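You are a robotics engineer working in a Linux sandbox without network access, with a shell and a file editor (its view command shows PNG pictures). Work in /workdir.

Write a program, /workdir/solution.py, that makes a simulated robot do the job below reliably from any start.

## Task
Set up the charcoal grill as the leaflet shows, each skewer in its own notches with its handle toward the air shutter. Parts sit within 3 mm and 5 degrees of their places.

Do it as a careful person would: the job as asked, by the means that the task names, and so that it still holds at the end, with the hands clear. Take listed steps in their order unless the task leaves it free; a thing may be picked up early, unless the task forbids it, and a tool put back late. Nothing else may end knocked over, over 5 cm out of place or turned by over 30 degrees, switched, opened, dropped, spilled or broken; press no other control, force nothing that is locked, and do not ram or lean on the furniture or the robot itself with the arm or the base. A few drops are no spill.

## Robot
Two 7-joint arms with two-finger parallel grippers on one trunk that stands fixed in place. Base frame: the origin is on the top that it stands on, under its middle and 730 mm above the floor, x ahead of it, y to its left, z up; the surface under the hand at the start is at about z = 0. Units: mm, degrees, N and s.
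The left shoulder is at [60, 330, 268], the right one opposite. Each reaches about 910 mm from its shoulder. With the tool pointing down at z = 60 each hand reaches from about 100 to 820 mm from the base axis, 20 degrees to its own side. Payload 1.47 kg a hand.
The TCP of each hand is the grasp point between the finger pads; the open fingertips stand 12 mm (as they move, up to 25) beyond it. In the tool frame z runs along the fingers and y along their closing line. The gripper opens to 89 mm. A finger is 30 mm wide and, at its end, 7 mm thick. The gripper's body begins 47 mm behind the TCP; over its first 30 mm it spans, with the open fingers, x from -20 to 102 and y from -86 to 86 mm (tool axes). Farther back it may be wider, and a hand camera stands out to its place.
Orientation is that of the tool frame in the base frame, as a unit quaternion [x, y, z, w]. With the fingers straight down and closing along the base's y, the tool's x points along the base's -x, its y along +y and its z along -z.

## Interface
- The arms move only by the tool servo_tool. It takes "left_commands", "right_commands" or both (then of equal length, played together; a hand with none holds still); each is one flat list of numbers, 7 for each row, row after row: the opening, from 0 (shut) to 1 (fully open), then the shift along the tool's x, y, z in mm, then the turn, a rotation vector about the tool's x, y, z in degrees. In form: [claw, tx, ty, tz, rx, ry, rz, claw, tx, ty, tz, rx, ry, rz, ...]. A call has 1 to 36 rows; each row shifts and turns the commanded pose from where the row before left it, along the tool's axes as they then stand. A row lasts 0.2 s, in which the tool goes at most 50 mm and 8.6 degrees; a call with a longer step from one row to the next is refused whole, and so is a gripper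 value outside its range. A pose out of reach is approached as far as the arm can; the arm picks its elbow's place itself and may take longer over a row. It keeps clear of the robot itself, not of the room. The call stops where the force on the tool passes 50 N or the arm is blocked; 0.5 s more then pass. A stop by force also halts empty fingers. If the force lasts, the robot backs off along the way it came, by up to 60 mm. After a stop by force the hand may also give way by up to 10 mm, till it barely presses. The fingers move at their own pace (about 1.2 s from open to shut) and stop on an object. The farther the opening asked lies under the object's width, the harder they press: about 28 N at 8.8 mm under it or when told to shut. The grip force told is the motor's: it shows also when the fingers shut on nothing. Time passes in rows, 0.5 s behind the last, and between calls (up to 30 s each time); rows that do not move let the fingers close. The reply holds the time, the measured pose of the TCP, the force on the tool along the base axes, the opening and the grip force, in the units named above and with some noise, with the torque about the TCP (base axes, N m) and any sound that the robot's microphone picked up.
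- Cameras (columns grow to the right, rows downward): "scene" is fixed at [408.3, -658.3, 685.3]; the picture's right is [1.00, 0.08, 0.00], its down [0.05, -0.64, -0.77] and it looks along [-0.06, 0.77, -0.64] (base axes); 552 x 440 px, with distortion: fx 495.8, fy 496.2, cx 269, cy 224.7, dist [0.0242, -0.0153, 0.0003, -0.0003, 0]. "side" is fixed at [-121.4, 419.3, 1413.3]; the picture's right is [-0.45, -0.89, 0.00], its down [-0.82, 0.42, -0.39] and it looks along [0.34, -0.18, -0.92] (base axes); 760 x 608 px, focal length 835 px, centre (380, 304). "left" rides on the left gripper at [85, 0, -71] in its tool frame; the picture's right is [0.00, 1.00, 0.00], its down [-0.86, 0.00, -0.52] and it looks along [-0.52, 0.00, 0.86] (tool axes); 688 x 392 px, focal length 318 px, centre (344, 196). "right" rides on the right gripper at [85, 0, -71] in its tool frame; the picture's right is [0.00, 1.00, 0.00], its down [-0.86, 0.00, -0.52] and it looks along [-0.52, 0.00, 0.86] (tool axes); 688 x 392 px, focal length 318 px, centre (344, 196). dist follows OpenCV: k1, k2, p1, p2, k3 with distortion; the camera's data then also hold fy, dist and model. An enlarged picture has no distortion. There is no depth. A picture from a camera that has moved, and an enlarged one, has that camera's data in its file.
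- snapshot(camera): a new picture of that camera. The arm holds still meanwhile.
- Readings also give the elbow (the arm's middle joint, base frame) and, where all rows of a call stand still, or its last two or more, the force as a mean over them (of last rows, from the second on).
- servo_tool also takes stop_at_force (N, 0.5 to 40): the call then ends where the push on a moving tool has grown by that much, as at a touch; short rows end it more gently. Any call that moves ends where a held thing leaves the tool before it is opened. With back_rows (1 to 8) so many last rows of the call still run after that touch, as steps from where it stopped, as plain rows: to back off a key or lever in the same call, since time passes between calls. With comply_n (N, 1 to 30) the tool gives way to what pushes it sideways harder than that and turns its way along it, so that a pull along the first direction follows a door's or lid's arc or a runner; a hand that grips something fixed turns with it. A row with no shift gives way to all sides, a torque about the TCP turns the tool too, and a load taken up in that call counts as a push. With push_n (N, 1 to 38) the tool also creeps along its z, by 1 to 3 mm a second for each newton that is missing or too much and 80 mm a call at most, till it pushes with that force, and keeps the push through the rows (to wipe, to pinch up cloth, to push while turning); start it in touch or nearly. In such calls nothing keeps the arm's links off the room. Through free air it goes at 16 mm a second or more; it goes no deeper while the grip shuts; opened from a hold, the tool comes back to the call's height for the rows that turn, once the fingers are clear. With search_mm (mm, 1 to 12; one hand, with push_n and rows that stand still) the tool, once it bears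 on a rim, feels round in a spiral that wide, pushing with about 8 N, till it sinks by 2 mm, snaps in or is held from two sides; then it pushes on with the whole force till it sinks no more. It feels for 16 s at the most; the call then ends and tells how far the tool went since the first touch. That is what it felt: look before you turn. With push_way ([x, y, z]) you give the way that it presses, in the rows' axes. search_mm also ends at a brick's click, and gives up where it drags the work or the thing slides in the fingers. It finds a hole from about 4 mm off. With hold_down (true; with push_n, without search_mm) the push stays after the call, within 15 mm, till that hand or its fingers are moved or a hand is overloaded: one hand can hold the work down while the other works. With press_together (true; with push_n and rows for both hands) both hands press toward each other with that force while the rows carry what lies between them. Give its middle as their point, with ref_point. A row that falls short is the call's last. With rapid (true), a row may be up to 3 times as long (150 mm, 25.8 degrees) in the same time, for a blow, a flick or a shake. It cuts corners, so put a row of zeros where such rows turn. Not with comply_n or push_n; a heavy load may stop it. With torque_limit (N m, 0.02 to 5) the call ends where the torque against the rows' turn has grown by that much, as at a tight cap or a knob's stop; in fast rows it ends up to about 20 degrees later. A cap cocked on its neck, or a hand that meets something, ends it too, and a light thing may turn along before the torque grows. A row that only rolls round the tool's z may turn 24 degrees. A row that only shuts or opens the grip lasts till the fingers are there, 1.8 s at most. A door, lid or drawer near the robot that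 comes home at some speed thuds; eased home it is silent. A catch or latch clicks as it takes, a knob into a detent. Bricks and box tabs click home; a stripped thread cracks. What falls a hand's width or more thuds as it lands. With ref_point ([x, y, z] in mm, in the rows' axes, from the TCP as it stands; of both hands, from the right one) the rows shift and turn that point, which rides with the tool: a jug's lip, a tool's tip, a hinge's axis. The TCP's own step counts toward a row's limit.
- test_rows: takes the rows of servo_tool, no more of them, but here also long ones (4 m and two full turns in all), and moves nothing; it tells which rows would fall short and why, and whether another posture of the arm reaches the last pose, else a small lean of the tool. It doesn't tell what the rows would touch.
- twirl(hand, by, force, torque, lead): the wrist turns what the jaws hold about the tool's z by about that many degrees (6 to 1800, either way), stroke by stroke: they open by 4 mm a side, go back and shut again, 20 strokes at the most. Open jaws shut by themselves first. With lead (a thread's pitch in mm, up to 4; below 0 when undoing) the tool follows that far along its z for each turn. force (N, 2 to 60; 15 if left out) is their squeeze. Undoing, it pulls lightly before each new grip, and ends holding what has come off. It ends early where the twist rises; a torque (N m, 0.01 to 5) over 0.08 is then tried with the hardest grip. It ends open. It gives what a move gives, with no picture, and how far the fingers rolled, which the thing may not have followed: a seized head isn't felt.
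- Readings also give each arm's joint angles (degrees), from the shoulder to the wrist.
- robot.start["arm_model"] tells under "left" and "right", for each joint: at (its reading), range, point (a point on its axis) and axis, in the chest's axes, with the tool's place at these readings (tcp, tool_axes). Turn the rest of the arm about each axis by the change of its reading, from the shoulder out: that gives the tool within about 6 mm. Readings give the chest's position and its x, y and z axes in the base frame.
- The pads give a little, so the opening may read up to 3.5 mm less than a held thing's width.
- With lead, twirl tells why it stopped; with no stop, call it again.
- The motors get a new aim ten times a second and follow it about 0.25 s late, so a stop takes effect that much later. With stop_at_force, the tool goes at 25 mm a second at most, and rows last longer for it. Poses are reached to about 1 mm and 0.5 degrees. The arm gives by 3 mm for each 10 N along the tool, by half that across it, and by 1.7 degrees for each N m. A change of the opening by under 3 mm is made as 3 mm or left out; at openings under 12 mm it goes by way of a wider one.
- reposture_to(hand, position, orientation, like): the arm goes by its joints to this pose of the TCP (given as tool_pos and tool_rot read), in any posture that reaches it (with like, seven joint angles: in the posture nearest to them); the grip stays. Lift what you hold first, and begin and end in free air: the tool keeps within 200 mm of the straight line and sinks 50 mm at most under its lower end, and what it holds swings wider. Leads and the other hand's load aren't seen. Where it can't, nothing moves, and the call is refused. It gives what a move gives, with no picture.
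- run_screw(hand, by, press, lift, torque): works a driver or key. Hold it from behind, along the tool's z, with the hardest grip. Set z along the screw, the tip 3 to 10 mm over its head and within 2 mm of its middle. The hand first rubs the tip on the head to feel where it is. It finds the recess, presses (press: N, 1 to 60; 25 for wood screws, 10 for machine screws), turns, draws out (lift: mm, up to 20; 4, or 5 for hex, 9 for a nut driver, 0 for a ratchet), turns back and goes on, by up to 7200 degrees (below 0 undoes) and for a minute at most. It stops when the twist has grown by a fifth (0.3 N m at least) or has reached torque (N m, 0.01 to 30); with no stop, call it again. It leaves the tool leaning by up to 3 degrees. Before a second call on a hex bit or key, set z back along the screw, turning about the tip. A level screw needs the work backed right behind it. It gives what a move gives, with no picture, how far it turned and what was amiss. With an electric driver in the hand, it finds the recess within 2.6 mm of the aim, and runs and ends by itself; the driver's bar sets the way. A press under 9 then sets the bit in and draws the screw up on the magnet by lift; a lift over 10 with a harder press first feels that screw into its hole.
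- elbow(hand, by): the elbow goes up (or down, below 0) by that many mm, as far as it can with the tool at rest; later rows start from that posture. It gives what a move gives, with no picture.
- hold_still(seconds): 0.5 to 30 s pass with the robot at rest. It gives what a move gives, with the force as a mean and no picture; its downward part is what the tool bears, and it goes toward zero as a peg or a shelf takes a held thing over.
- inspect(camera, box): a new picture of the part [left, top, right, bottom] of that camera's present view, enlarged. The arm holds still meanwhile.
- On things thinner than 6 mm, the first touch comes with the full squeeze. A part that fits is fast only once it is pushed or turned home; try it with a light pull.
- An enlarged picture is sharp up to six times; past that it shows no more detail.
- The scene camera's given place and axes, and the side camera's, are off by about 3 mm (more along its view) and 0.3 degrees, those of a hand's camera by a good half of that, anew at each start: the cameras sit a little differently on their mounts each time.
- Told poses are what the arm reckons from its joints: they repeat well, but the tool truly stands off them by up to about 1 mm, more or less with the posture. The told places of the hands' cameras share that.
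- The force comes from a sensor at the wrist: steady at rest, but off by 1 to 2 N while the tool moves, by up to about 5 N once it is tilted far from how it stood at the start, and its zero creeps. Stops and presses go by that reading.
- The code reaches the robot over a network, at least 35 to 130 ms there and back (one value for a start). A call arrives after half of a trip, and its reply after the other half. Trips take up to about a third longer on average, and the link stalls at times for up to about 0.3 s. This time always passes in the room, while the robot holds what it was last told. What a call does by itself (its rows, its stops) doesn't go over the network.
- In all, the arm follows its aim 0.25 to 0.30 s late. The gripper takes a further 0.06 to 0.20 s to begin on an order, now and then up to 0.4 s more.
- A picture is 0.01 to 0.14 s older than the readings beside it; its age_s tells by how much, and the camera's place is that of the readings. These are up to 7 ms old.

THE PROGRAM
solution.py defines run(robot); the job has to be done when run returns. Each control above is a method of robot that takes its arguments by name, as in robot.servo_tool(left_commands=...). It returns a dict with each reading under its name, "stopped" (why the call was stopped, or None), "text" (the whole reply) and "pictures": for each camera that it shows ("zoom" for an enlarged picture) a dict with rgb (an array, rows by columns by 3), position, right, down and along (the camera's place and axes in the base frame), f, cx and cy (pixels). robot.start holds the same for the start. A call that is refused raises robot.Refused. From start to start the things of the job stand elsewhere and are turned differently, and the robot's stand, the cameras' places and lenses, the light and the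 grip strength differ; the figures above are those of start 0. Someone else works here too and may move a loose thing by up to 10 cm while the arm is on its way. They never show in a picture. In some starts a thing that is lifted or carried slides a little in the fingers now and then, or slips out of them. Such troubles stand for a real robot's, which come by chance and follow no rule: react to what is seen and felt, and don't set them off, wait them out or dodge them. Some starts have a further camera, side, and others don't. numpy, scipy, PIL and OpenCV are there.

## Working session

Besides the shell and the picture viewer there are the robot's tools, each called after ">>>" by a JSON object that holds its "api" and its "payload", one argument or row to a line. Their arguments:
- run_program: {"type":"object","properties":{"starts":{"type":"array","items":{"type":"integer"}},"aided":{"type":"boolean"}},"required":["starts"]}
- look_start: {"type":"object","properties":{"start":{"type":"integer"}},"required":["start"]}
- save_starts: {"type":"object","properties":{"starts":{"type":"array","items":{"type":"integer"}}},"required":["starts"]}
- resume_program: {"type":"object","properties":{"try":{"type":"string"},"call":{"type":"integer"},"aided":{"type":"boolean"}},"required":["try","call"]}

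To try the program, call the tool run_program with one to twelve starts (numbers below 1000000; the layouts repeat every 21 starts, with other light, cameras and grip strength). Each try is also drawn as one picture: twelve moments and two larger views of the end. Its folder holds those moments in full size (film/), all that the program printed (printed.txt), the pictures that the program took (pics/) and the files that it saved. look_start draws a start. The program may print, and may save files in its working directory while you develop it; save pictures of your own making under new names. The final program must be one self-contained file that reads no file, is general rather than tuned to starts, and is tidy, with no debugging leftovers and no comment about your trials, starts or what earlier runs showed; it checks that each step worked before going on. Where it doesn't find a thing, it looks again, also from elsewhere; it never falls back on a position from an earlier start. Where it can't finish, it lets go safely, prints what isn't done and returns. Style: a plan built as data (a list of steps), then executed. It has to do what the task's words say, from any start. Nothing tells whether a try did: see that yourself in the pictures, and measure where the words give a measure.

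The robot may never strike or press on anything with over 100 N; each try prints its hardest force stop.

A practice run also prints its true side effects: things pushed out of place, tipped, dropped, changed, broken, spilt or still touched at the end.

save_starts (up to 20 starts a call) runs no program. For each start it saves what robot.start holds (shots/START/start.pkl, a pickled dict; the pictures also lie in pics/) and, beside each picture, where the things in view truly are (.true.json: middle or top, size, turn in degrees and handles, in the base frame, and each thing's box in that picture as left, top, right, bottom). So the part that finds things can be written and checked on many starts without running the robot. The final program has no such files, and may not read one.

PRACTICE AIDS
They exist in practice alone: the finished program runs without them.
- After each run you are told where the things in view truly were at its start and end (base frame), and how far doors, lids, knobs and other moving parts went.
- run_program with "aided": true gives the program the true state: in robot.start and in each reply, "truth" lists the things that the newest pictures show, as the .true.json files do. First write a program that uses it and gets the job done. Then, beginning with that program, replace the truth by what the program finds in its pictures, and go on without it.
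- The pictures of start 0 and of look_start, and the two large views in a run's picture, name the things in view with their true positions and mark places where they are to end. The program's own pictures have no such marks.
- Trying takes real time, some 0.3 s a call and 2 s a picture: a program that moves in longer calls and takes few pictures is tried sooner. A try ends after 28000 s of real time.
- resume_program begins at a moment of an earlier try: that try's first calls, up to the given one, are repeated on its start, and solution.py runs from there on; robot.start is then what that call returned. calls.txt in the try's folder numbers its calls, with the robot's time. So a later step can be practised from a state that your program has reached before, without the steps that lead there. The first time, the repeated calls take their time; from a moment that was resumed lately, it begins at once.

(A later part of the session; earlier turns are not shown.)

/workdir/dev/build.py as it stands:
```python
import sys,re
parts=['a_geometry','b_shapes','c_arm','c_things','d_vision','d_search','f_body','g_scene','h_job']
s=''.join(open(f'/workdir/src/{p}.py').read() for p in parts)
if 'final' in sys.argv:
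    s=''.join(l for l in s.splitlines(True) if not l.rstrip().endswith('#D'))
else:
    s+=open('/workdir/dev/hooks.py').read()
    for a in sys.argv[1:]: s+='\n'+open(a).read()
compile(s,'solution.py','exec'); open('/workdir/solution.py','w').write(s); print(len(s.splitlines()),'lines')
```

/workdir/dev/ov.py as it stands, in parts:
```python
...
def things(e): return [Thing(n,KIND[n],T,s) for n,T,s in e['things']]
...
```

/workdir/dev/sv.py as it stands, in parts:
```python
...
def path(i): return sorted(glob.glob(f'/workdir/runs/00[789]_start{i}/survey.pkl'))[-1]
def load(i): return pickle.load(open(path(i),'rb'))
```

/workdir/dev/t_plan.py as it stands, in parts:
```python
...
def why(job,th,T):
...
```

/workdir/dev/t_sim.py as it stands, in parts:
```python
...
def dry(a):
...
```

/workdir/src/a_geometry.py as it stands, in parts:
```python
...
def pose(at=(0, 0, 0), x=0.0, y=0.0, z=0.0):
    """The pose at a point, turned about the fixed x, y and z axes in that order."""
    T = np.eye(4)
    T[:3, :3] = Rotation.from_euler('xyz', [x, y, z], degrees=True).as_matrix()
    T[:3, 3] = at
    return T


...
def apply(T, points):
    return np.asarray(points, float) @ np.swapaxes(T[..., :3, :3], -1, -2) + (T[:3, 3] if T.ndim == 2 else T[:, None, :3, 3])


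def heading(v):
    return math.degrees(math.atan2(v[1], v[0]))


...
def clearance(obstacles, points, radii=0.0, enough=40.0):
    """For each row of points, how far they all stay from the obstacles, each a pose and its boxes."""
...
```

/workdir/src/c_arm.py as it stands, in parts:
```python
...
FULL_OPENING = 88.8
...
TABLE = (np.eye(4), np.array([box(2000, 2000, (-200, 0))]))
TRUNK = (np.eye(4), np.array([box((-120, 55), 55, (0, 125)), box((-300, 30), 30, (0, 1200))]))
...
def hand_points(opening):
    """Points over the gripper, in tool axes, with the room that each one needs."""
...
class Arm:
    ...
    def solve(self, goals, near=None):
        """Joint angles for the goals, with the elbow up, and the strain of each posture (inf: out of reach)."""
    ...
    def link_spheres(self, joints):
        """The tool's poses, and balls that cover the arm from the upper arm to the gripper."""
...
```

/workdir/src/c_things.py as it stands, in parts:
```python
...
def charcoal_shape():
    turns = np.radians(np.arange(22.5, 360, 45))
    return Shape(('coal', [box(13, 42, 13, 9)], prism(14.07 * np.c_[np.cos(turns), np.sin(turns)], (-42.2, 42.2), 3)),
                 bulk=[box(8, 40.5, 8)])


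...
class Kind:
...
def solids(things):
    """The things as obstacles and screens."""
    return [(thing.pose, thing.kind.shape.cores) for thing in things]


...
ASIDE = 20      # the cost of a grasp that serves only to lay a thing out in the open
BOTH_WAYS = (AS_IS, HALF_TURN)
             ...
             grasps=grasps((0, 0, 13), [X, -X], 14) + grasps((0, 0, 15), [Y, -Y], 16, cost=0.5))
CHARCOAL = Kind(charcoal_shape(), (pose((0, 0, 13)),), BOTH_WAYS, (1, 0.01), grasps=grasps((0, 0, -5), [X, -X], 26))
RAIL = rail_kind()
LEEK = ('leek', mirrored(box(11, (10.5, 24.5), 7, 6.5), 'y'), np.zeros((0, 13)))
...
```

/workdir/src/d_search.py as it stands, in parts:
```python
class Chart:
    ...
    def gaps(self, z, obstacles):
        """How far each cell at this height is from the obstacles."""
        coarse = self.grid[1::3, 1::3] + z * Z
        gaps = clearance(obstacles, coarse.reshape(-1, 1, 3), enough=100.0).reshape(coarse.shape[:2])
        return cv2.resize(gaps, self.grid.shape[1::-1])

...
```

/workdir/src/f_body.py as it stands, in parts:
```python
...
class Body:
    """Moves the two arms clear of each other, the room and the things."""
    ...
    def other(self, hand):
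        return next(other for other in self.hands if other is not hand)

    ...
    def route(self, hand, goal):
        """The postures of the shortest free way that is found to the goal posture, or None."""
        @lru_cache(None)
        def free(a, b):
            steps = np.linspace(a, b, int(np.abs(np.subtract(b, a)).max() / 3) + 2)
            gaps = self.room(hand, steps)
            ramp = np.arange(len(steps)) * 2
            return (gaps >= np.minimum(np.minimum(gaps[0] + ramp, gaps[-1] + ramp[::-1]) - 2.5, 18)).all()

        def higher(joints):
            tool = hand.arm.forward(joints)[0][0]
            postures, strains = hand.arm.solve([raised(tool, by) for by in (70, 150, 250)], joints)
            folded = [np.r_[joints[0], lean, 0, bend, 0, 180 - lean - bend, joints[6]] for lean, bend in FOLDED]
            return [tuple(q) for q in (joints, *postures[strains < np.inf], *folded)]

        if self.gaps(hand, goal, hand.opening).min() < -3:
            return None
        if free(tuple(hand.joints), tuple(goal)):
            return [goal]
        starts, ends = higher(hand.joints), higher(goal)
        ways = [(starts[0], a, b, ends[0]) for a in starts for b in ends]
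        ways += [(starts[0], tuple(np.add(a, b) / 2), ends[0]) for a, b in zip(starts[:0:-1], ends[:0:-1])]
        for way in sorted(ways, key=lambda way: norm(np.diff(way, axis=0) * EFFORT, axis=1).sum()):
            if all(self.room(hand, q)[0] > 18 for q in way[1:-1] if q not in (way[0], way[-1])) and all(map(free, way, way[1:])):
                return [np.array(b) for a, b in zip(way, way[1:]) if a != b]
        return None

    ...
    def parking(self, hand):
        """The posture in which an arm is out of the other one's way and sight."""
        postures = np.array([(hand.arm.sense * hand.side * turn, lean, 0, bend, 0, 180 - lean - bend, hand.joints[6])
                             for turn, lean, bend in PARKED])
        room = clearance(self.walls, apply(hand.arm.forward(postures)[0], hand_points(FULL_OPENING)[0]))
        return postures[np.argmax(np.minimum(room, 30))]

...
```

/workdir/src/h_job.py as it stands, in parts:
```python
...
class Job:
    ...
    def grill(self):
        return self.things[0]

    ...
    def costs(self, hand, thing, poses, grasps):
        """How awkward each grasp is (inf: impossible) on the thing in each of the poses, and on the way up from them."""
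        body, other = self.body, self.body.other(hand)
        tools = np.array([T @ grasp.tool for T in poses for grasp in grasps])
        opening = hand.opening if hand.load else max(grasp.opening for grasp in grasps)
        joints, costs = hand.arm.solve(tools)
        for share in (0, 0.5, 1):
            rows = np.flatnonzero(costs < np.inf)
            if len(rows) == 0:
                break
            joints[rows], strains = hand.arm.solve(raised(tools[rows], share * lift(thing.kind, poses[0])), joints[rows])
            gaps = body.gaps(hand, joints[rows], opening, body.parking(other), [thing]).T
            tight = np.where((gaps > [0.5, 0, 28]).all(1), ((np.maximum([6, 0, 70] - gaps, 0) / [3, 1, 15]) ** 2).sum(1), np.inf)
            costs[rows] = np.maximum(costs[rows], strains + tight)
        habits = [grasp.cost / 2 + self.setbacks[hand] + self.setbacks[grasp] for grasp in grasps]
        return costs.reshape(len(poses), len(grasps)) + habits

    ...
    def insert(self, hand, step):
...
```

```bash
cd /workdir; cat dev/t_sim.py; cat dev/t_plan.py | head -50
```

```text
"""kinematic dry run with perfect sight: t_sim.py LAYOUT[:SEED] ... (a seed scatters the loose parts and the grill anew)"""
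from t_plan import *
import lib
class Sim:
    class Refused(Exception): pass
    def __init__(s,job): s.job=job; s.start=job.body.robot.start; s.q={h.name:h.joints.copy() for h in job.body.hands}; s.w={h.name:88.8 for h in job.body.hands}; s.T={h.name:h.tool for h in job.body.hands}; s.n=0; s.worst=[99,99,99]
    def reply(s):
        r={'stopped':None}; s.n+=1
        for n in s.q: r.update({n+'_tool_pos':s.T[n][:3,3],n+'_tool_rot':Rotation.from_matrix(s.T[n][:3,:3]).as_quat(),n+'_joint angles':s.q[n],n+'_grip_width':s.w[n],n+'_grip_force':20,n+'_ft_force':[0,0,0],n+'_moment':[0,0,0]})
        return r
    def hold_still(s,seconds): return s.reply()
    def reposture_to(s,hand,position,orientation,like):
        s.q[hand]=np.array(like); s.T[hand]=frame(position,*Rotation.from_quat(orientation).as_matrix().T); return s.reply()
    def servo_tool(s,**k):
        h=next(h for h in s.job.body.hands if h.name+'_commands' in k); n=h.name; rows=np.reshape(k[n+'_commands'],(-1,7)); T=s.T[n]
        for r in rows: T=T@nudge(r[1:])
        q,st=h.arm.solve(T,s.q[n])
        if st[0]<np.inf: s.q[n]=q[0]; s.T[n]=T
        s.w[n]=max(rows[-1,0]*88.8,s.width if rows[-1,0]<.26 else 0) if not h.load else h.grasp.width
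        return s.reply()
class Pic:
    def __init__(s,h): s.pose=h.tool@CAMERA
def scatter(job,seed):
    rng=np.random.default_rng(seed); lo,hi=job.eyes.low,job.eyes.high
    for t in [job.grill]+[t for t in job.things if t.kind.grasps]:
        if t is not job.grill and rng.random()<.4 and not (seed>=100 and t.kind.spills): continue
        for _ in range(500):
            if t is job.grill and seed>=100: break
            if t is job.grill: T=pose([*rng.uniform(-60,60,2),0])@t.pose@pose(z=rng.uniform(-8,8))
            else: T=pose([rng.uniform(130,660),rng.uniform(max(lo[1]+100,-600),min(hi[1]-100,620)),0],z=rng.uniform(0,360))@t.kind.sides[-1 if seed>=100 else 0]
            ob=solids(o for o in job.things if o is not t)+[TRUNK]+[h.arm.column for h in job.body.hands]
            if clearance(ob,apply(T,t.kind.shape.points)[None])[0]>20 and (t is job.grill or T[0,3]<job.things[1].pose[0,3] or abs(T[1,3]-job.things[1].pose[1,3])>260): t.pose=T; break
def dry(a):
    i,*seed=map(int,a.split(':')); job=setup(i); sim=Sim(job); job.body.robot=sim; e=job.eyes; out=[]; t0=time.time()
    if seed: scatter(job,seed[0])
    lib.note=lambda *a: out.append(a); lib.print=lambda *a: out.append(('T',a[0]))
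    e.picture=Pic; e.review=lambda p:None; e.check=lambda t,p,d=2:(t.pose,.3 if p else 0,1); e.seek=lambda t,p,w,l=0:(t.pose,.3*bool(p)); job.see_load=lambda h,p:None; job.astray=lambda s,p,m:False; lib.measure=lambda s,T,*a:(T,.3,1)
    take=job.take
    def tk(h,t,g): sim.width=g.width; take(h,t,g)
    job.take=tk; sim.width=0
    e.overview=lambda h:[]; e.sightings=lambda *a:[]
    job.carry_out(PLAN)
    ms=[(o[1].round().tolist(),round(o[2]),round(o[4],1)) for o in out if o[0]=='meeting']
    st=[f'{b[1][:4]}' for b,o in zip(out,out[1:]) if o[0]=='stage']; tr=Counter(o[1] for o in out if o[0]=='T')
    sys.stdout.write(f'{a} done {len(job.parts)} calls {sim.n} staged {st} {dict(tr)} {[m[2] for m in ms]} {time.time()-t0:.0f}s\n'); sys.stdout.flush(); return job
if __name__=='__main__':
    for a in sys.argv[1:]: dry(a)
from t_find import *
class Fake:
    class Refused(Exception): pass
    def __init__(s,d): s.start=d['start']
KN=pickle.load(open('dev/known.pkl','rb'))
def setup(i):
    job=Job(Fake(sv.load(i))); job.things+=[Thing(n,dict(ORDER)[n],T) for n,T in KN[i]]
    left=488 if i==16 else 790; job.eyes.low,job.eyes.high=np.array([20,left-1290]),np.array([730,left])
    job.body.walls=surroundings(left-1300,left); job.body.keep_off=[LOW_AIR]
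    return job
def why(job,th,T):
    b=job.body
    for h in b.hands:
        rows=[]
        for k,g in enumerate(th.kind.grasps):
            q,st=h.arm.solve(T@g.tool); o=b.other(h)
            if st[0]==np.inf: continue
            obs={'table':[TABLE],'trunk':[TRUNK],'col':[h.arm.column,o.arm.column],'wall':b.walls,**{t.name:solids([t]) for t in job.things if t is not th}}
            P,r=hand_points(round(g.opening)); _,B,s=h.arm.link_spheres(q)
            f={n:clearance(ob,apply((T@g.tool)[None],P),r)[0] for n,ob in obs.items()}; l={n:clearance(ob,B,s)[0] for n,ob in obs.items() if n!='col'}
            ff,ll,_=b.gaps(h,q,g.opening,b.parking(o),[th])
            rows.append((-min(ff[0],ll[0]),h.name,k,st.round(1),ff.round(),ll.round(),{n:round(float(v)) for n,v in f.items() if v<2},{n:round(float(v)) for n,v in l.items() if v<0}))
        for r in sorted(rows,key=lambda r:r[0])[:2]: print('    ',*r[1:])
for i in map(int,sys.argv[1:]) if __name__=='__main__' else ():
    job=setup(i)
    out=[]; lib.note=lambda *a: out.append(a); t0=time.time(); s=f'{i:2d} '
    for step in PLAN:
        th=next(t for t in job.things if t.kind is step.kind and not t.seated)
        try:
            for k in range(3):
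                out.clear(); h,g,goal=job.choose(th,step)
                if goal is None: break
                th.pose=goal; s+=f'(stage {out[-1][1][0]}{out[-1][2]} {out[0][6]:.0f}->{out[-1][-1]:.1f} {goal[0,3]:.0f},{goal[1,3]:.0f})'
            s+=f'{th.name[:4]} {h.name[0]}{out[0][3]} {out[0][6]:.1f} | '
        except Trouble as e:
            s+=f'{th.name[:4]} FAIL | '; pk=out[0][8].min()==np.inf; print(i,th.name,'pick' if pk else 'put',th.pose[:3,3],round(heading(th.pose[:,0]))); why(job,th,th.pose if pk else raised(job.grill.pose@step.place,step.drop))
        th.pose=job.grill.pose@step.place; th.seated=True
    if 'FAIL' not in s and ('stage' in s or os.environ.get('ALL')): print(s,f'{time.time()-t0:.0f}s',flush=True)
```

```bash
cd /workdir; (dev/py dev/t_sim.py 0 1 2 3 4 5 6 7 8 9 10 1:101 10:110 > /tmp/a.txt 2>&1 & dev/py dev/t_sim.py 11 12 13 14 15 16 17 18 19 20 9:109 17:117 > /tmp/b.txt 2>&1; wait); cat /tmp/a.txt /tmp/b.txt | cut -c1-260
```

```text
0 done 9 calls 293 staged [] {} [] 13s
1 done 9 calls 338 staged ['pepp'] {'pepper skewer into the middle notches: the left arm has no free way': 2} [] 17s
2 done 9 calls 315 staged ['air '] {} [] 13s
3 done 9 calls 277 staged [] {} [] 10s
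4 done 9 calls 272 staged [] {} [] 10s
5 done 9 calls 303 staged [] {} [] 12s
6 done 9 calls 311 staged ['air '] {} [] 13s
7 done 9 calls 300 staged [] {} [] 12s
8 done 9 calls 300 staged ['air '] {} [] 13s
9 done 9 calls 269 staged [] {} [] 11s
10 done 9 calls 278 staged [] {} [] 11s
1:101 done 9 calls 417 staged ['pepp'] {'pepper skewer into the middle notches: the left arm has no free way': 2} [np.float64(1.4), np.float64(0.4), np.float64(0.4)] 20s
10:110 done 9 calls 349 staged [] {'first charcoal stick onto the grate: the right arm has no free way': 1} [np.float64(1.5), np.float64(0.4), np.float64(0.7)] 16s
11 done 9 calls 321 staged ['air '] {} [] 15s
12 done 9 calls 308 staged ['air '] {} [] 15s
13 done 9 calls 296 staged ['air '] {} [] 13s
14 done 9 calls 307 staged ['air '] {} [] 12s
15 done 9 calls 254 staged [] {} [] 10s
16 done 9 calls 287 staged ['chic', 'meat'] {} [] 12s
17 done 9 calls 341 staged ['pepp'] {} [] 14s
18 done 9 calls 296 staged ['air '] {} [] 12s
19 done 9 calls 304 staged ['air '] {} [] 12s
20 done 9 calls 318 staged ['air ', 'air ', 'pepp'] {'air shutter into its guides: the right arm has no free way': 1} [] 17s
9:109 done 2 calls 123 staged [] {'first charcoal stick onto the grate: no hand can get at the charcoal stick or at its place': 12} [np.float64(2.5)] 8s
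17:117 done 4 calls 179 staged [] {'back rail into its brackets: no hand can get at the notched rail or at its place': 12} [np.float64(1.4)] 19s
```

```bash
cd /workdir; cat > /tmp/z.py <<'E'
import sys; sys.path.insert(0,'/workdir/dev')
from t_sim import *
import traceback
orig=Body.travel
def travel(self,hand,goal,joints=None):
    try: return orig(self,hand,goal,joints)
    except Trouble as t:
        fr=[f.name for f in traceback.extract_stack()[-5:-1]]
        q=joints if joints is not None else hand.arm.solve(goal)[0][0]
        sys.stdout.write(f"{fr} {hand.name} load {hand.load and hand.load.name} goal {goal[:3,3].round()} z {goal[:3,2].round(2)} q {q.round()} from {hand.joints.round()} gaps goal {self.gaps(hand,q,hand.opening).T.round()} {self.gaps(hand,q,hand.opening,avoiding=self.keep_off).T.round()} start {self.gaps(hand,hand.joints,hand.opening,avoiding=self.keep_off).T.round()} other {self.other(hand).joints.round()}\n")
        o=self.other(hand); obs={'table':[TABLE],'trunk':[TRUNK],'col':[hand.arm.column,o.arm.column],'wall':self.walls,**{t.name:solids([t]) for t in self.things if t is not hand.load}}
        P,r=hand_points(round(hand.opening)); _,B,s=hand.arm.link_spheres(q)
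        f={n:clearance(ob,apply(goal[None],P),r)[0] for n,ob in obs.items()}; l={n:clearance(ob,B,s)[0] for n,ob in obs.items() if n!='col'}
        sys.stdout.write(f"   {({n:round(float(v)) for n,v in f.items() if v<15},{n:round(float(v)) for n,v in l.items() if v<15})}\n")
        raise
Body.travel=travel
for a in ('1','20','10:110'): dry(a)
E
dev/py /tmp/z.py | cut -c1-420
```

```text
['carry_out', 'attempt', 'pick', 'hover'] left load None goal [ 211. -282.  187.] z [ 0.16 -0.36 -0.92] q [  77.   19.    0.  108.   -8.   31. -163.] from [  74.   21.   -0.   92.   10.   71. -110.] gaps goal [[-11.  23.  79.]] [[-11.  23.  79.]] start [[25. 39. 92.]] other [-105.   30.    0.   55.    0.   95.   80.]
   ({'col': -11}, {})
['carry_out', 'attempt', 'pick', 'hover'] left load None goal [ 215. -291.  186.] z [ 0.16 -0.36 -0.92] q [  77.   21.    0.  106.   -8.   31. -163.] from [67. 26. -0. 86.  9. 72. 64.] gaps goal [[-10.  24.  75.]] [[-10.  24.  75.]] start [[ 40.  40. 161.]] other [-105.   30.    0.   55.    0.   95.   80.]
   ({'col': -10}, {})
1 done 9 calls 338 staged ['pepp'] {'pepper skewer into the middle notches: the left arm has no free way': 2} [] 15s
['carry_out', 'attempt', 'pick', 'hover'] right load None goal [167. 213. 185.] z [-0.01  0.   -1.  ] q [ 79.  18.  -0. 101.   0.  61.   1.] from [  76.   17.   -0.   98.   10.   68. -108.] gaps goal [[11. 13. 92.]] [[11. 13. 92.]] start [[25. 29. 94.]] other [-120.   25.    0.   70.    0.   85. -142.]
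   ({'col': 11}, {'trunk': 13})
20 done 9 calls 318 staged ['air ', 'air ', 'pepp'] {'air shutter into its guides: the right arm has no free way': 1} [] 17s
['carry_out', 'attempt', 'pick', 'hover'] right load None goal [135.  49. 189.] z [ 0.  0. -1.] q [ 79. -13.  -0. 138.   0.  56.  92.] from [ 74. -16.  -0. 138.  11.  56. -82.] gaps goal [[ 39.  15. 203.]] [[ 39.  15. 203.]] start [[ 40.  36. 201.]] other [-120.   25.    0.   70.    0.   85.  -69.]
   ({}, {'trunk': 15})
10:110 done 9 calls 349 staged [] {'first charcoal stick onto the grate: the right arm has no free way': 1} [np.float64(1.5), np.float64(0.4), np.float64(0.7)] 15s
```

```bash
cd /workdir; cat > /tmp/e.py <<'E'
import sys; sys.path.insert(0,'/workdir/dev'); from ed import *
sub('body',"""        ways += [(starts[0], tuple(np.add(a, b) / 2), ends[0]) for a, b in zip(starts[:0:-1], ends[:0:-1])]
""","""        ways += [(starts[0], tuple(np.add(a, b) / 2), ends[0]) for a, b in zip(starts[:0:-1], ends[:0:-1])]
        ways += [(starts[0], (*a[:6], b[6]), ends[0]) for a, b in ((starts[0], ends[0]), (ends[0], starts[0]))]
""")
sub('job',"gaps = body.gaps(hand, joints[rows], opening, body.parking(other), [thing]).T","gaps = body.gaps(hand, joints[rows], opening if share < 1 else FULL_OPENING, body.parking(other), [thing]).T")
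E
python3 /tmp/e.py; dev/py /tmp/z.py | cut -c1-420; cat > /tmp/z2.py <<'E'
import sys; sys.path.insert(0,'/workdir/dev')
from t_sim import *
for a,kind in (('9:109',CHARCOAL),('17:117',RAIL)):
    job=dry(a)
    th=min([t for t in job.things if t.kind is kind and not t.seated],key=lambda t:norm(t.middle-job.grill.middle))
    sys.stdout.write(f'{th.pose[:3,3]} {heading(th.pose[:,0])} leaflet {job.things[1].pose[:3,3]}\n'); why(job,th,th.pose)
E
dev/py /tmp/z2.py | cut -c1-300
```

```text
1 done 9 calls 325 staged ['pepp'] {} [] 13s
['carry_out', 'attempt', 'pick', 'hover'] right load None goal [167. 213. 185.] z [-0.01  0.   -1.  ] q [ 79.  18.  -0. 101.   0.  61.   1.] from [  76.   17.   -0.   98.   10.   68. -108.] gaps goal [[11. 13. 92.]] [[11. 13. 92.]] start [[25. 29. 94.]] other [-120.   25.    0.   70.    0.   85. -142.]
   ({'col': 11}, {'trunk': 13})
20 done 9 calls 318 staged ['air ', 'air ', 'pepp'] {'air shutter into its guides: the right arm has no free way': 1} [] 17s
10:110 done 9 calls 365 staged [] {} [np.float64(1.5), np.float64(0.4), np.float64(0.7)] 15s
9:109 done 2 calls 124 staged [] {'first charcoal stick onto the grate: no hand can get at the charcoal stick or at its place': 12} [np.float64(2.5)] 8s
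[274.29  52.87  13.  ] 90.54128717118382 leaflet [486.51 305.68   5.  ]
     left 4 [0.7] [-7.] [40.] {'clay table grill': -7, 'air shutter': 0} {}
     left 8 [0.7] [-7.] [40.] {'clay table grill': -7, 'air shutter': 0} {}
     right 4 [0.5] [-7.] [40.] {'clay table grill': -7, 'air shutter': 0} {}
     right 8 [0.5] [-7.] [40.] {'clay table grill': -7, 'air shutter': 0} {}
17:117 done 4 calls 179 staged [] {'back rail into its brackets: no hand can get at the notched rail or at its place': 12} [np.float64(1.4)] 19s
[ 168.12 -244.1     3.  ] 140.38385418572463 leaflet [514.51 456.68   5.  ]
     left 65 [0.] [4.] [-3.] {} {'trunk': -3}
     left 64 [0.] [4.] [-3.] {} {'trunk': -3}
     right 12 [0.] [-61.] [-49.] {'table': -61, 'col': -51} {'table': -49}
     right 25 [0.1] [-61.] [-49.] {'table': -61, 'col': -42} {'table': -49}
```

```bash
cd /workdir; cat > /tmp/e.py <<'E'
import sys; sys.path.insert(0,'/workdir/dev'); from ed import *
sub('things',"""CHARCOAL = Kind(charcoal_shape(), (pose((0, 0, 13)),), BOTH_WAYS, (1, 0.01), grasps=grasps((0, 0, -5), [X, -X], 26))""",
"""CHARCOAL = Kind(charcoal_shape(), (pose((0, 0, 13)),), BOTH_WAYS, (1, 0.01),
                grasps=grasps((0, 0, -5), [X, -X], 26) + grasps((0, 0, -3), [X, -X], 27, ASIDE, (15, -15, 25, -25)))""")
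E
python3 /tmp/e.py; dev/py dev/t_sim.py 9:109; (dev/py dev/t_find.py 0 1 2 3 4 5 6 7 8 9 10 > /tmp/a.txt 2>&1 & dev/py dev/t_find.py 11 12 13 14 15 16 17 18 19 20 > /tmp/b.txt 2>&1; wait); cat /tmp/a.txt /tmp/b.txt | cut -c1-260
```

```text
9:109 done 9 calls 357 staged ['char'] {} [np.float64(2.5), np.float64(0.4), np.float64(0.4)] 17s
0 36s -512.0 788.0 clay 31/17 leaf 40/9 rail 22/9 shut 35/12 skew 40/11 iron 33/19 pepp 23/16~3 chic 20/15~6 meat 34/19 notc 27/25 notc 25/15 char 36/35 char 35/17 air  30/11
1 33s -408.0 884.0 clay 24/16 leaf 38/8 rail 21/12~3 shut 36/14 skew 27/13 iron 34/24 pepp 22/15~5 chic 22/13~3 meat 18/12 notc 24/24 notc 24/19 char 32/27 char 27/8 air  21/11~6
2 35s -412.0 888.0 clay 29/18 leaf 37/8 rail 31/13 shut 36/11 skew 40/14 iron 31/25~5 pepp 38/22 chic 26/16 meat 32/18 notc 27/18 notc 18/13 char 32/31 char 31/17 air  23/13
3 32s -412.0 888.0 clay 31/18 leaf 45/9 rail 29/11 shut 37/12 skew 57/14 iron 35/26 pepp 27/19 chic 38/25 meat 38/19 notc 29/27 notc 27/20 char 39/37 char 37/8 air  41/10
4 32s -412.0 888.0 clay 27/12 leaf 33/8 rail 22/9 shut 36/12 skew 49/18 iron 38/25 pepp 35/23~3 chic 34/21 meat 27/15 notc 24/19~3 notc 19/12~3 char 40/36 char 36/13 air  25/14~3
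5 36s -412.0 888.0 clay 27/17 leaf 39/7 rail 40/16 shut 37/12 skew 39/13 iron 31/23~5 pepp 26/15 chic 26/16 meat 25/15~3 notc 23/23 notc 23/20 char 41/33 char 33/17 air  20/10
6 35s -412.0 888.0 clay 29/16 leaf 36/6 rail 36/15 shut 34/11 skew 46/13 iron 32/29 pepp 26/22 chic 29/18~3 meat 29/16 notc 29/22~5 notc 19/22 BAD(39,0) char 37/26~3 char 26/9 air  31/12
7 35s -460.0 836.0 clay 26/14 leaf 34/8 rail 22/10 shut 40/14 skew 34/11 iron 30/16 pepp 25/18~5 chic 28/17~3 meat 36/17~3 notc 28/26~3 notc 26/24 char 37/31~3 char 31/12 air  26/17
8 38s -460.0 840.0 clay 27/17 leaf 38/9 rail 20/9 shut 37/10 skew 39/13 iron 29/18~3 pepp 31/18 chic 30/18 meat 27/14 notc 26/23 notc 23/11 char 38/30 char 30/8 air  29/14
9 33s -512.0 788.0 clay 21/13 leaf 23/6 rail 24/13 shut 33/13 skew 29/9 iron 29/19 pepp 33/20 chic 23/13 meat 18/11 notc 30/26 notc 11/7 char 36/30 char 30/9 air  34/9
10 33s -412.0 888.0 clay 29/15 leaf 37/10 rail 31/11 shut 33/11 skew 47/13 iron 29/21 pepp 27/19~4 chic 36/22~3 meat 28/16 notc 26/21~3 notc 21/18 char 47/35 char 35/11 air  24/11
11 36s -412.0 888.0 clay 23/20 leaf 40/6 rail 34/13 shut 35/12 skew 43/12 iron 30/19~4 pepp 35/21 chic 31/18~3 meat 29/16 notc 19/15 notc 12/12 char 36/33 char 33/16 air  40/14
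12 35s -512.0 788.0 clay 20/12 leaf 23/6 rail 24/12 shut 35/10 skew 24/8 iron 28/18~4 pepp 29/18~3 chic 20/12~3 meat 20/12 notc 20/18 notc 18/15~3 char 40/37~3 char 37/14~3 air  31/15~3
13 34s -412.0 884.0 clay 30/19 leaf 36/8 rail 20/9 shut 37/14 skew 33/10 iron 33/24 pepp 31/21 chic 25/16 meat 29/24 notc 30/23~3 notc 23/13 char 44/28 char 29/8 air  22/12
14 31s -412.0 888.0 clay 32/19 leaf 33/7 rail 23/9~3 shut 38/14 skew 52/12 iron 36/26 pepp 38/24 chic 30/21 meat 28/16 notc 24/24 notc 24/13 char 48/37 char 37/21 air  28/11
15 31s -512.0 788.0 clay 22/13 leaf 33/8 rail 30/14 shut 35/12 skew 39/0 iron 31/22 pepp 32/19 chic 22/14 meat 29/15 notc 30/25~3 notc 22/15 char 48/33 char 33/10 air  34/10
16 34s -812.0 488.0 clay 27/18 leaf 32/8 rail 31/13 shut 27/11 skew 23/13 iron 30/15 pepp 18/13 chic 15/11 meat 18/11 notc 19/15 notc 15/9 char 32/23 char 23/7~3 air  27/12
17 34s -512.0 788.0 clay 28/16 leaf 39/8 rail 33/13 shut 36/11 skew 40/10 iron 36/24 pepp 38/22 chic 31/21 meat 29/16 notc 24/23~5 notc 27/23 char 36/29 char 29/7 air  27/11
18 33s -408.0 888.0 clay 23/15 leaf 43/9 rail 31/13 shut 34/10 skew 30/10 iron 33/19 pepp 27/19~5 chic 36/22~3 meat 25/14 notc 31/24 notc 24/18~5 char 36/28~3 char 30/8 air  33/12~3
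19 35s -412.0 884.0 clay 25/12 leaf 42/9 rail 34/14 shut 36/11 skew 35/13 iron 31/19 pepp 34/24 chic 24/17~4 meat 27/15~3 notc 32/25 notc 22/22 BAD(15,0) char 47/32 char 32/8 air  25/11
20 32s -508.0 784.0 clay 26/20 leaf 42/8 rail 23/12 shut 36/14 skew 38/9 iron 32/21 pepp 23/16 BAD(6,5) chic 23/16~5 meat 33/18~3 notc 33/29~3 notc 29/23~4 char 40/37~3 char 37/13~3 air  32/13~3
```

```bash
cd /workdir; python3 dev/build.py
```

```text
1801 lines
```

>>> {"api": "run_program", "payload": {
  "starts": [100,101,102,103]
}}

```text
start 100: the program ran to its end; ended at 998 s after 614 calls; force stops 0; side effects: none; picture: runs/032_start100/film.png
truly, at the start (base frame, mm): clay table grill middle [291.0, -177.0, 62.0], turned -95.0 degrees; iron fire grate middle [153.0, 145.0, 16.0], turned -15.0 degrees; air shutter middle [523.0, -198.0, 4.0], turned -53.0 degrees; notched rail middle [468.0, 27.0, 12.0], turned 88.0 degrees; charcoal stick middle [499.0, -523.0, 13.0], turned 139.0 degrees; notched rail middle [131.0, -160.0, 12.0], turned -84.0 degrees; charcoal stick middle [628.0, -302.0, 13.0], turned -98.0 degrees; chicken skewer middle [150.0, -447.0, 13.0], turned -97.0 degrees; pepper skewer middle [256.0, -586.0, 19.0], turned -136.0 degrees; meatball skewer middle [273.0, -370.0, 21.0], turned 90.0 degrees; leaflet middle [635.0, 84.0, 133.0], turned -92.0 degrees; rail holder middle [375.0, 150.0, 9.0], turned -90.0 degrees; shutter stand middle [445.0, -385.0, 20.0], turned -90.0 degrees
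truly, at the end (base frame, mm): clay table grill middle [291.0, -177.0, 62.0], turned -95.0 degrees; iron fire grate middle [296.0, -179.0, 82.0], turned 85.0 degrees; air shutter middle [214.0, -171.0, 60.0], turned -95.0 degrees; notched rail middle [237.0, -173.0, 124.0], turned 86.0 degrees; charcoal stick middle [291.0, -238.0, 84.0], turned 86.0 degrees; notched rail middle [354.0, -182.0, 124.0], turned -95.0 degrees; charcoal stick middle [300.0, -117.0, 84.0], turned -95.0 degrees; chicken skewer middle [287.0, -112.0, 129.0], turned -95.0 degrees; pepper skewer middle [282.0, -176.0, 129.0], turned -95.0 degrees; meatball skewer middle [278.0, -241.0, 129.0], turned -95.0 degrees; shutter stand middle [445.0, -385.0, 20.0], turned -90.0 degrees; skewer plate middle [295.0, -460.0, 5.0], turned -90.0 degrees
air shutter into its guides: the air shutter or something beside it has been moved
chicken skewer into the left notches: the chicken skewer has slid in the fingers
The grill is set up.

start 101: the program ran to its end; ended at 1145 s after 670 calls; force stops 0; side effects: none; picture: runs/032_start101/film.png
truly, at the start (base frame, mm): clay table grill middle [247.0, 142.0, 62.0], turned -77.0 degrees; iron fire grate middle [205.0, 469.0, 16.0], turned 88.0 degrees; air shutter middle [452.0, 221.0, 4.0], turned -124.0 degrees; notched rail middle [470.0, 550.0, 12.0], turned -95.0 degrees; charcoal stick middle [422.0, 58.0, 13.0], turned -93.0 degrees; notched rail middle [383.0, 494.0, 20.0], turned -92.0 degrees; charcoal stick middle [527.0, 1.0, 13.0], turned 168.0 degrees; chicken skewer middle [258.0, -186.0, 21.0], turned -66.0 degrees; pepper skewer middle [522.0, -289.0, 13.0], turned 98.0 degrees; meatball skewer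 middle [272.0, -107.0, 21.0], turned -79.0 degrees; leaflet middle [611.0, 455.0, 133.0], turned -91.0 degrees; shutter stand middle [445.0, -85.0, 20.0], turned -90.0 degrees; rail holder middle [359.0, 494.0, 9.0], turned -92.0 degrees; skewer plate middle [299.0, -170.0, 5.0], turned -79.0 degrees
truly, at the end (base frame, mm): clay table grill middle [247.0, 142.0, 62.0], turned -77.0 degrees; iron fire grate middle [252.0, 142.0, 82.0], turned 102.0 degrees; air shutter middle [171.0, 125.0, 60.0], turned -77.0 degrees; notched rail middle [194.0, 130.0, 124.0], turned 102.0 degrees; charcoal stick middle [237.0, 203.0, 84.0], turned -77.0 degrees; notched rail middle [308.0, 156.0, 124.0], turned -77.0 degrees; charcoal stick middle [263.0, 83.0, 84.0], turned 103.0 degrees; chicken skewer middle [223.0, 203.0, 129.0], turned -77.0 degrees; pepper skewer middle [238.0, 139.0, 129.0], turned -77.0 degrees; meatball skewer middle [253.0, 76.0, 129.0], turned -77.0 degrees; shutter stand middle [445.0, -85.0, 20.0], turned -90.0 degrees; skewer plate middle [299.0, -170.0, 5.0], turned -79.0 degrees
The grill is set up.

start 102: the program ran to its end; ended at 704 s after 378 calls; force stops 0; side effects: none; picture: runs/032_start102/film.png
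truly, at the start (base frame, mm): clay table grill middle [257.0, 177.0, 62.0], turned 178.0 degrees; iron fire grate middle [156.0, 553.0, 16.0], turned 49.0 degrees; air shutter middle [315.0, 0.0, 13.0], turned 134.0 degrees; notched rail middle [451.0, 495.0, 12.0], turned -91.0 degrees; charcoal stick middle [420.0, -105.0, 13.0], turned -16.0 degrees; notched rail middle [361.0, 492.0, 20.0], turned -92.0 degrees; charcoal stick middle [512.0, 161.0, 13.0], turned 149.0 degrees; chicken skewer middle [479.0, -244.0, 13.0], turned 37.0 degrees; pepper skewer middle [215.0, -77.0, 21.0], turned -156.0 degrees; meatball skewer middle [229.0, -207.0, 13.0], turned -89.0 degrees; shutter stand middle [445.0, 15.0, 20.0], turned -90.0 degrees; skewer plate middle [276.0, -64.0, 5.0], turned -91.0 degrees
truly, at the end (base frame, mm): clay table grill middle [257.0, 177.0, 62.0], turned 178.0 degrees; iron fire grate middle [156.0, 553.0, 16.0], turned 49.0 degrees; air shutter middle [496.0, 20.0, 33.0], turned -180.0 degrees; notched rail middle [451.0, 495.0, 12.0], turned -91.0 degrees; charcoal stick middle [420.0, -105.0, 13.0], turned -16.0 degrees; notched rail middle [361.0, 492.0, 20.0], turned -92.0 degrees; charcoal stick middle [512.0, 161.0, 13.0], turned 149.0 degrees; chicken skewer middle [479.0, -244.0, 13.0], turned 37.0 degrees; pepper skewer middle [215.0, -77.0, 21.0], turned -156.0 degrees; meatball skewer middle [229.0, -207.0, 13.0], turned -89.0 degrees; leaflet middle [628.0, 457.0, 133.0], turned -92.0 degrees; shutter stand middle [439.0, 15.0, 20.0], turned -90.0 degrees; rail holder middle [337.0, 492.0, 9.0], turned -92.0 degrees
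air shutter into its guides: the air shutter slipped out of the fingers
air shutter into its guides: the air shutter or something beside it has been moved
air shutter into its guides: no hand can get at the air shutter or at its place
air shutter into its guides: no hand can get at the air shutter or at its place
air shutter into its guides: no hand can get at the air shutter or at its place
air shutter into its guides: no hand can get at the air shutter or at its place
air shutter into its guides: no hand can get at the air shutter or at its place
air shutter into its guides: no hand can get at the air shutter or at its place
air shutter into its guides: no hand can get at the air shutter or at its place
air shutter into its guides: no hand can get at the air shutter or at its place
air shutter into its guides: no hand can get at the air shutter or at its place
Not done: air shutter into its guides; grate onto the ledges; first charcoal stick onto the grate; second charcoal stick onto the grate; back rail into its brackets; front rail into its brackets; chicken skewer into the left notches; pepper skewer into the middle notches; meatball skewer into the right notches

start 103: the program ran to its end; ended at 1225 s after 704 calls; force stops 0; side effects: none; picture: runs/032_start103/film.png
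truly, at the start (base frame, mm): clay table grill middle [331.0, 199.0, 62.0], turned -5.0 degrees; iron fire grate middle [164.0, 621.0, 16.0], turned 42.0 degrees; air shutter middle [548.0, -44.0, 4.0], turned -180.0 degrees; notched rail middle [424.0, 561.0, 12.0], turned -86.0 degrees; charcoal stick middle [406.0, -101.0, 13.0], turned -88.0 degrees; notched rail middle [373.0, 553.0, 20.0], turned -89.0 degrees; charcoal stick middle [537.0, -152.0, 13.0], turned 17.0 degrees; chicken skewer middle [151.0, -69.0, 21.0], turned -82.0 degrees; pepper skewer middle [328.0, -231.0, 13.0], turned 155.0 degrees; meatball skewer middle [229.0, 37.0, 21.0], turned 97.0 degrees; shutter stand middle [479.0, 1.0, 20.0], turned -88.0 degrees; skewer plate middle [219.0, -54.0, 5.0], turned -89.0 degrees; leaflet middle [624.0, 410.0, 133.0], turned -89.0 degrees
truly, at the end (base frame, mm): clay table grill middle [331.0, 199.0, 62.0], turned -5.0 degrees; iron fire grate middle [331.0, 202.0, 82.0], turned -5.0 degrees; air shutter middle [324.0, 121.0, 60.0], turned -5.0 degrees; notched rail middle [326.0, 144.0, 124.0], turned 175.0 degrees; charcoal stick middle [269.0, 208.0, 84.0], turned 175.0 degrees; notched rail middle [337.0, 260.0, 124.0], turned 175.0 degrees; charcoal stick middle [392.0, 197.0, 84.0], turned -5.0 degrees; chicken skewer middle [265.0, 195.0, 129.0], turned -5.0 degrees; pepper skewer middle [330.0, 189.0, 129.0], turned -5.0 degrees; meatball skewer middle [395.0, 183.0, 129.0], turned -5.0 degrees; leaflet middle [624.0, 410.0, 133.0], turned -89.0 degrees; shutter stand middle [478.0, 1.0, 20.0], turned -88.0 degrees
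first charcoal stick onto the grate: the charcoal stick is not in its place
first charcoal stick onto the grate: the charcoal stick has slid in the fingers
The grill is set up.
```

```bash
cd /workdir; ls runs/032_start100 | head -20; ls dev; for s in 100 101 103; do echo == $s; grep -E "PLACED|TROUBLE|felt|leant|stage|STOPPED|refused|cpu" runs/032_start$s/log.txt | cut -c1-170; done; echo == 102; cut -c1-200 runs/032_start102/log.txt | sed -n 15,50p
```

```text
calls.txt
film
film.png
kept.pkl
landed.pkl
log.txt
pics
printed.txt
replies.txt
solution.py
a.py
base.py
build.py
ed.py
g1.py
g_fing.py
g_grill.py
g_parts.py
geofit.py
grillpar.pkl
hooks.py
k0.py
known.pkl
leaf.py
leaf2.py
lib.py
mk_known.py
mont.py
mounts.pkl
ov.py
py
res.py
rp.py
survey_tail.py
sv.py
t0.py
t1.py
t2.py
t3.py
t4.py
t5.py
t_find.py
t_hand.py
t_load.py
t_plan.py
t_sim.py
t_slide.py
tr.py
x1.py
x2.py
x3.py
== 100
[67 136s] TROUBLE the air shutter or something beside it has been moved
[109 202s] leant [-0.71 -1.09  0.44 -0.43  0.22  0.12] [-2.6  0.5 -0.4] [ 0.01  0.08 -0.04]
[112 218s] STOPPED servo_tool stopped in row 3 (right hand): it sank and bears again, or is held from two sides; the commanded pose is now the measured one
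[112 218s] felt [ -0.03  -4.44 -10.3    0.61   1.41  -0.71] [-0.4  0.6 -0.6] [ 0.03 -0.08 -0.02]
[126 242s] PLACED air shutter into its guides [ 0.23 -0.03  1.62  1.49  0.1   0.12] 0.26 1.0
[130 251s] refused it found no way there; nothing moved
[131 258s] refused it found no way there; nothing moved
[188 351s] PLACED grate onto the ledges [ 1.12  0.54 -1.27 -0.25  0.21 -0.36] 0.24 1.0
[239 427s] PLACED first charcoal stick onto the grate [-0.05  1.15 -0.36  0.02  0.06  0.59] 0.2 1.0
[287 494s] PLACED second charcoal stick onto the grate [ 0.22  0.8  -0.81  0.17 -0.01  0.13] 0.24 1.0
[330 566s] STOPPED servo_tool stopped in row 3 (right hand): it sank and bears again, or is held from two sides; the commanded pose is now the measured one
[330 566s] felt [-1.86 -0.27 -0.18 -0.01  1.53 -0.06] [-0.9 -0.3 -1.5] [ 0.09 -0.13  0.05]
[339 576s] PLACED back rail into its brackets [ 0.07 -0.32  0.06 -0.07  0.29  0.12] 0.27 1.0
[385 648s] STOPPED servo_tool stopped in row 3 (right hand): it sank and bears again, or is held from two sides; the commanded pose is now the measured one
[385 648s] felt [ 1.52 -0.08  0.44  0.2  -1.44  0.03] [-0.5 -0.5 -1.9] [ 0.12 -0.14 -0.01]
[394 660s] PLACED front rail into its brackets [ 0.51 -0.21  0.23 -0.27  0.21  0.11] 0.22 1.0
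[401 668s] stage right 66 [460. -32.  13.] 25.0
[420 697s] TROUBLE the chicken skewer has slid in the fingers
[472 788s] PLACED chicken skewer into the left notches [ 1.03 -0.15 -1.02  0.05  0.1   0.17] 0.35 1.0
[515 853s] PLACED pepper skewer into the middle notches [ 0.09  0.87 -0.42  0.61  0.01 -0.49] 0.33 1.0
[523 864s] stage right 72 [220. 128.  13.] 22.85
[554 922s] refused it found no way there; nothing moved
[611 998s] PLACED meatball skewer into the right notches [-0.33  0.57 -1.29 -0.15  0.01 -0.04] 0.39 1.0
[611 998s] cpu 90.82
== 101
[107 204s] leant [ 0.78 -0.86 -0.59 -0.25 -0.33  0.07] [-1.3 -0.2 -2.3] [-0.02  0.23  0.05]
[119 226s] PLACED air shutter into its guides [-0.23 -0.7  -0.68  0.77 -0.05  0.07] 0.16 1.0
[173 314s] PLACED grate onto the ledges [-0.64 -0.97 -1.27 -0.46  0.09 -0.33] 0.25 0.97
[231 411s] PLACED first charcoal stick onto the grate [-1.28 -0.62  0.    0.02 -0.16  0.1 ] 0.22 1.0
[278 482s] PLACED second charcoal stick onto the grate [-0.2   0.7  -0.16  0.06 -0.1   0.12] 0.24 1.0
[316 544s] STOPPED servo_tool stopped in row 3 (left hand): it sank and bears again, or is held from two sides; the commanded pose is now the measured one
[316 544s] felt [ 2.42 -0.34 -2.72 -0.05 -2.74  0.25] [-0.1  1.  -2. ] [-0.14 -0.08 -0.07]
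[325 556s] PLACED back rail into its brackets [-0.24  0.27  0.4  -0.47 -0.01  0.07] 0.2 1.0
[380 650s] PLACED front rail into its brackets [ 2.08 -1.35  2.61 -0.97 -2.23 -0.35] 0.32 1.0
[465 788s] PLACED chicken skewer into the left notches [ 0.29 -0.31  1.23  0.16  0.11  0.28] 0.38 1.0
[478 813s] stage right 75 [580.  28.  13.] 20.08
[588 1014s] PLACED pepper skewer into the middle notches [ 0.36 -0.54 -0.36 -0.16  0.07 -0.01] 0.39 1.0
[663 1134s] PLACED meatball skewer into the right notches [ 0.5   0.92 -2.16  0.16  0.02  0.19] 0.4 0.95
[670 1145s] PLACED meatball skewer into the right notches [ 0.28  0.42 -0.48 -0.19 -0.02 -0.1 ] 0.34 1.0
[670 1145s] cpu 92.85
== 103
[77 164s] stage right 38 [ 580.  -316.     1.4] 23.0
[145 291s] leant [-0.71 -1.34  0.38 -0.03  0.35  0.2 ] [ 0.1 -1.2  0.2] [ 0.   -0.04 -0.01]
[155 307s] PLACED air shutter into its guides [-0.1   0.66  0.12  1.72  0.03  0.42] 0.26 1.0
[200 386s] PLACED grate onto the ledges [-0.11 -0.54 -0.76 -0.15  0.07  0.15] 0.23 1.0
[258 491s] PLACED first charcoal stick onto the grate [ 0.31  2.22  0.43  0.03 -0.07 -0.01] 0.26 1.0
[318 593s] PLACED second charcoal stick onto the grate [ 0.27  0.18 -0.14  0.02 -0.1  -0.03] 0.3 1.0
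[357 656s] STOPPED servo_tool stopped in row 3 (left hand): it sank and bears again, or is held from two sides; the commanded pose is now the measured one
[357 656s] felt [-2.31 -0.16 -0.51  0.05 -0.46 -0.05] [-0.4 -0.3 -1.8] [ 0.04 -0.08  0.02]
[366 668s] PLACED back rail into its brackets [ 0.41 -0.54 -0.45 -0.46  0.11  0.07] 0.38 1.0
[411 738s] TROUBLE the charcoal stick has slid in the fingers
[473 843s] PLACED first charcoal stick onto the grate [ 0.35 -1.37 -0.06 -0.05 -0.15  0.3 ] 0.28 1.0
[518 913s] PLACED front rail into its brackets [-0.13 -0.55  0.43 -0.37 -0.02 -0.01] 0.31 1.0
[576 1011s] PLACED chicken skewer into the left notches [-0.48  0.12  0.87  0.01  0.11 -0.05] 0.43 1.0
[635 1110s] PLACED pepper skewer into the middle notches [-0.35  0.5   0.54  0.2   0.02  0.4 ] 0.43 1.0
[704 1225s] PLACED meatball skewer into the right notches [-0.39  0.27 -0.8  -0.11  0.11  0.08] 0.38 1.0
[704 1225s] cpu 92.58
== 102
[62 129s] seen grill [256.6 172.7   0.1] 178.2 up [0. 0. 1.] 0.21
[68 138s] seen air shutter [280.2 -32.7   9.6] 134.1 up [-0.    0.95  0.31] 0.29
[68 138s] choose air shutter left 0 0 cost inf pick [10. 10.] put [0.8 1.8]
[68 138s] stage left 3 [602.     6.11   1.4 ] 21.05
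[71 143s] from above [ 0.05 -0.4   0.27 -0.05 -0.21  0.01]
[75 151s] before grasp [-0.16  0.01  0.34 -0.09 -0.06  0.06] 0.42
[78 156s] at grasp [ 0.38 -0.1  -0.63 -0.04 -0.   -0.11]
[81 159s] squeeze [24.6, 24.4] 63.5
[84 162s] in hand [-0.67  0.07 -0.03] 0.36 0.37 [ 0.4  0.1 -1.4]
[91 183s] laid [ 0.62  1.33  0.71  0.23 -0.14  0.09]
[110 215s] seen air shutter [601.3   5.2   2.3] -30.4 up [-0.    0.95  0.3 ] 0.23
[110 215s] choose air shutter left 0 0 cost 1.0 pick [0.2 0.8] put [0.8 1.8]
[123 239s] from above [ 0.24 -0.42  0.08 -0.18  0.07  0.08]
[127 247s] before grasp [ 0.11 -0.03 -0.1   0.13 -0.    0.08] 0.39
[131 252s] at grasp [ 0.82  0.2  -0.07 -0.16 -0.07  0.07]
[134 257s] squeeze [24.2, 24.4] 64.1
[137 260s] in hand [0.49 0.22 0.14] 0.2 0.2 [-0.8  1.5 -1.5]
[139 265s] STOPPED reposture_to stopped (left hand): the held thing left the tool; the commanded pose is now the measured one
[141 267s] squeeze [20.2, 20.5] 0.0
[141 267s] TROUBLE the air shutter slipped out of the fingers
[150 279s] seen air shutter [495.6 -25.7  36.9] -179.4 up [0.37 0.93 0.  ] 0.12
[157 291s] seen air shutter [346.1   7.7   9.4] 89.7 up [-0.04 -1.    0.  ] 0.09
[202 364s] seen air shutter [ 344.5 -137.1    9.5] 89.3 up [ 0.   -1.    0.02] 0.13
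[208 403s] seen air shutter [ 345.2 -138.3   14.8] -90.0 up [-0.06  0.97  0.25] 0.14
[215 415s] seen air shutter [ 345.3 -137.6    5.8] 89.4 up [-0.   -1.    0.02] 0.13
[228 441s] seen air shutter [551.5 243.6 114.3] 176.3 up [-0.38  0.92  0.05] 0.13
[234 451s] seen air shutter [569.9 463.9 114.2] -1.0 up [0.35 0.94 0.05] 0.11
[234 451s] choose air shutter left 1 0 cost 3.8 pick [1.6 2.1] put [2.2 2.4]
[239 461s] seen air shutter [ 230.3 -135.5   10.8] 91.5 up [0.03 0.97 0.25] 0.17
[239 461s] from above [  -2.57  -32.33  110.3     2.64 -172.82  -44.69]
[239 461s] TROUBLE the air shutter or something beside it has been moved
[253 490s] seen air shutter [ 344.6 -137.7    9. ] 88.9 up [ 0.07 -1.    0.  ] 0.12
[259 499s] seen air shutter [ 344.  -136.5    6.2] -89.4 up [-0.12  0.94  0.32] 0.14
[265 511s] seen air shutter [ 343.8 -136.     5.5] -89.7 up [-0.14  0.93  0.33] 0.14
[329 644s] seen air shutter [566.1 335.5 120. ] -3.0 up [ 0.42  0.91 -0.02] 0.19
[329 644s] choose air shutter left 0 0 cost inf pick [inf inf] put [3.8 2.8]
```

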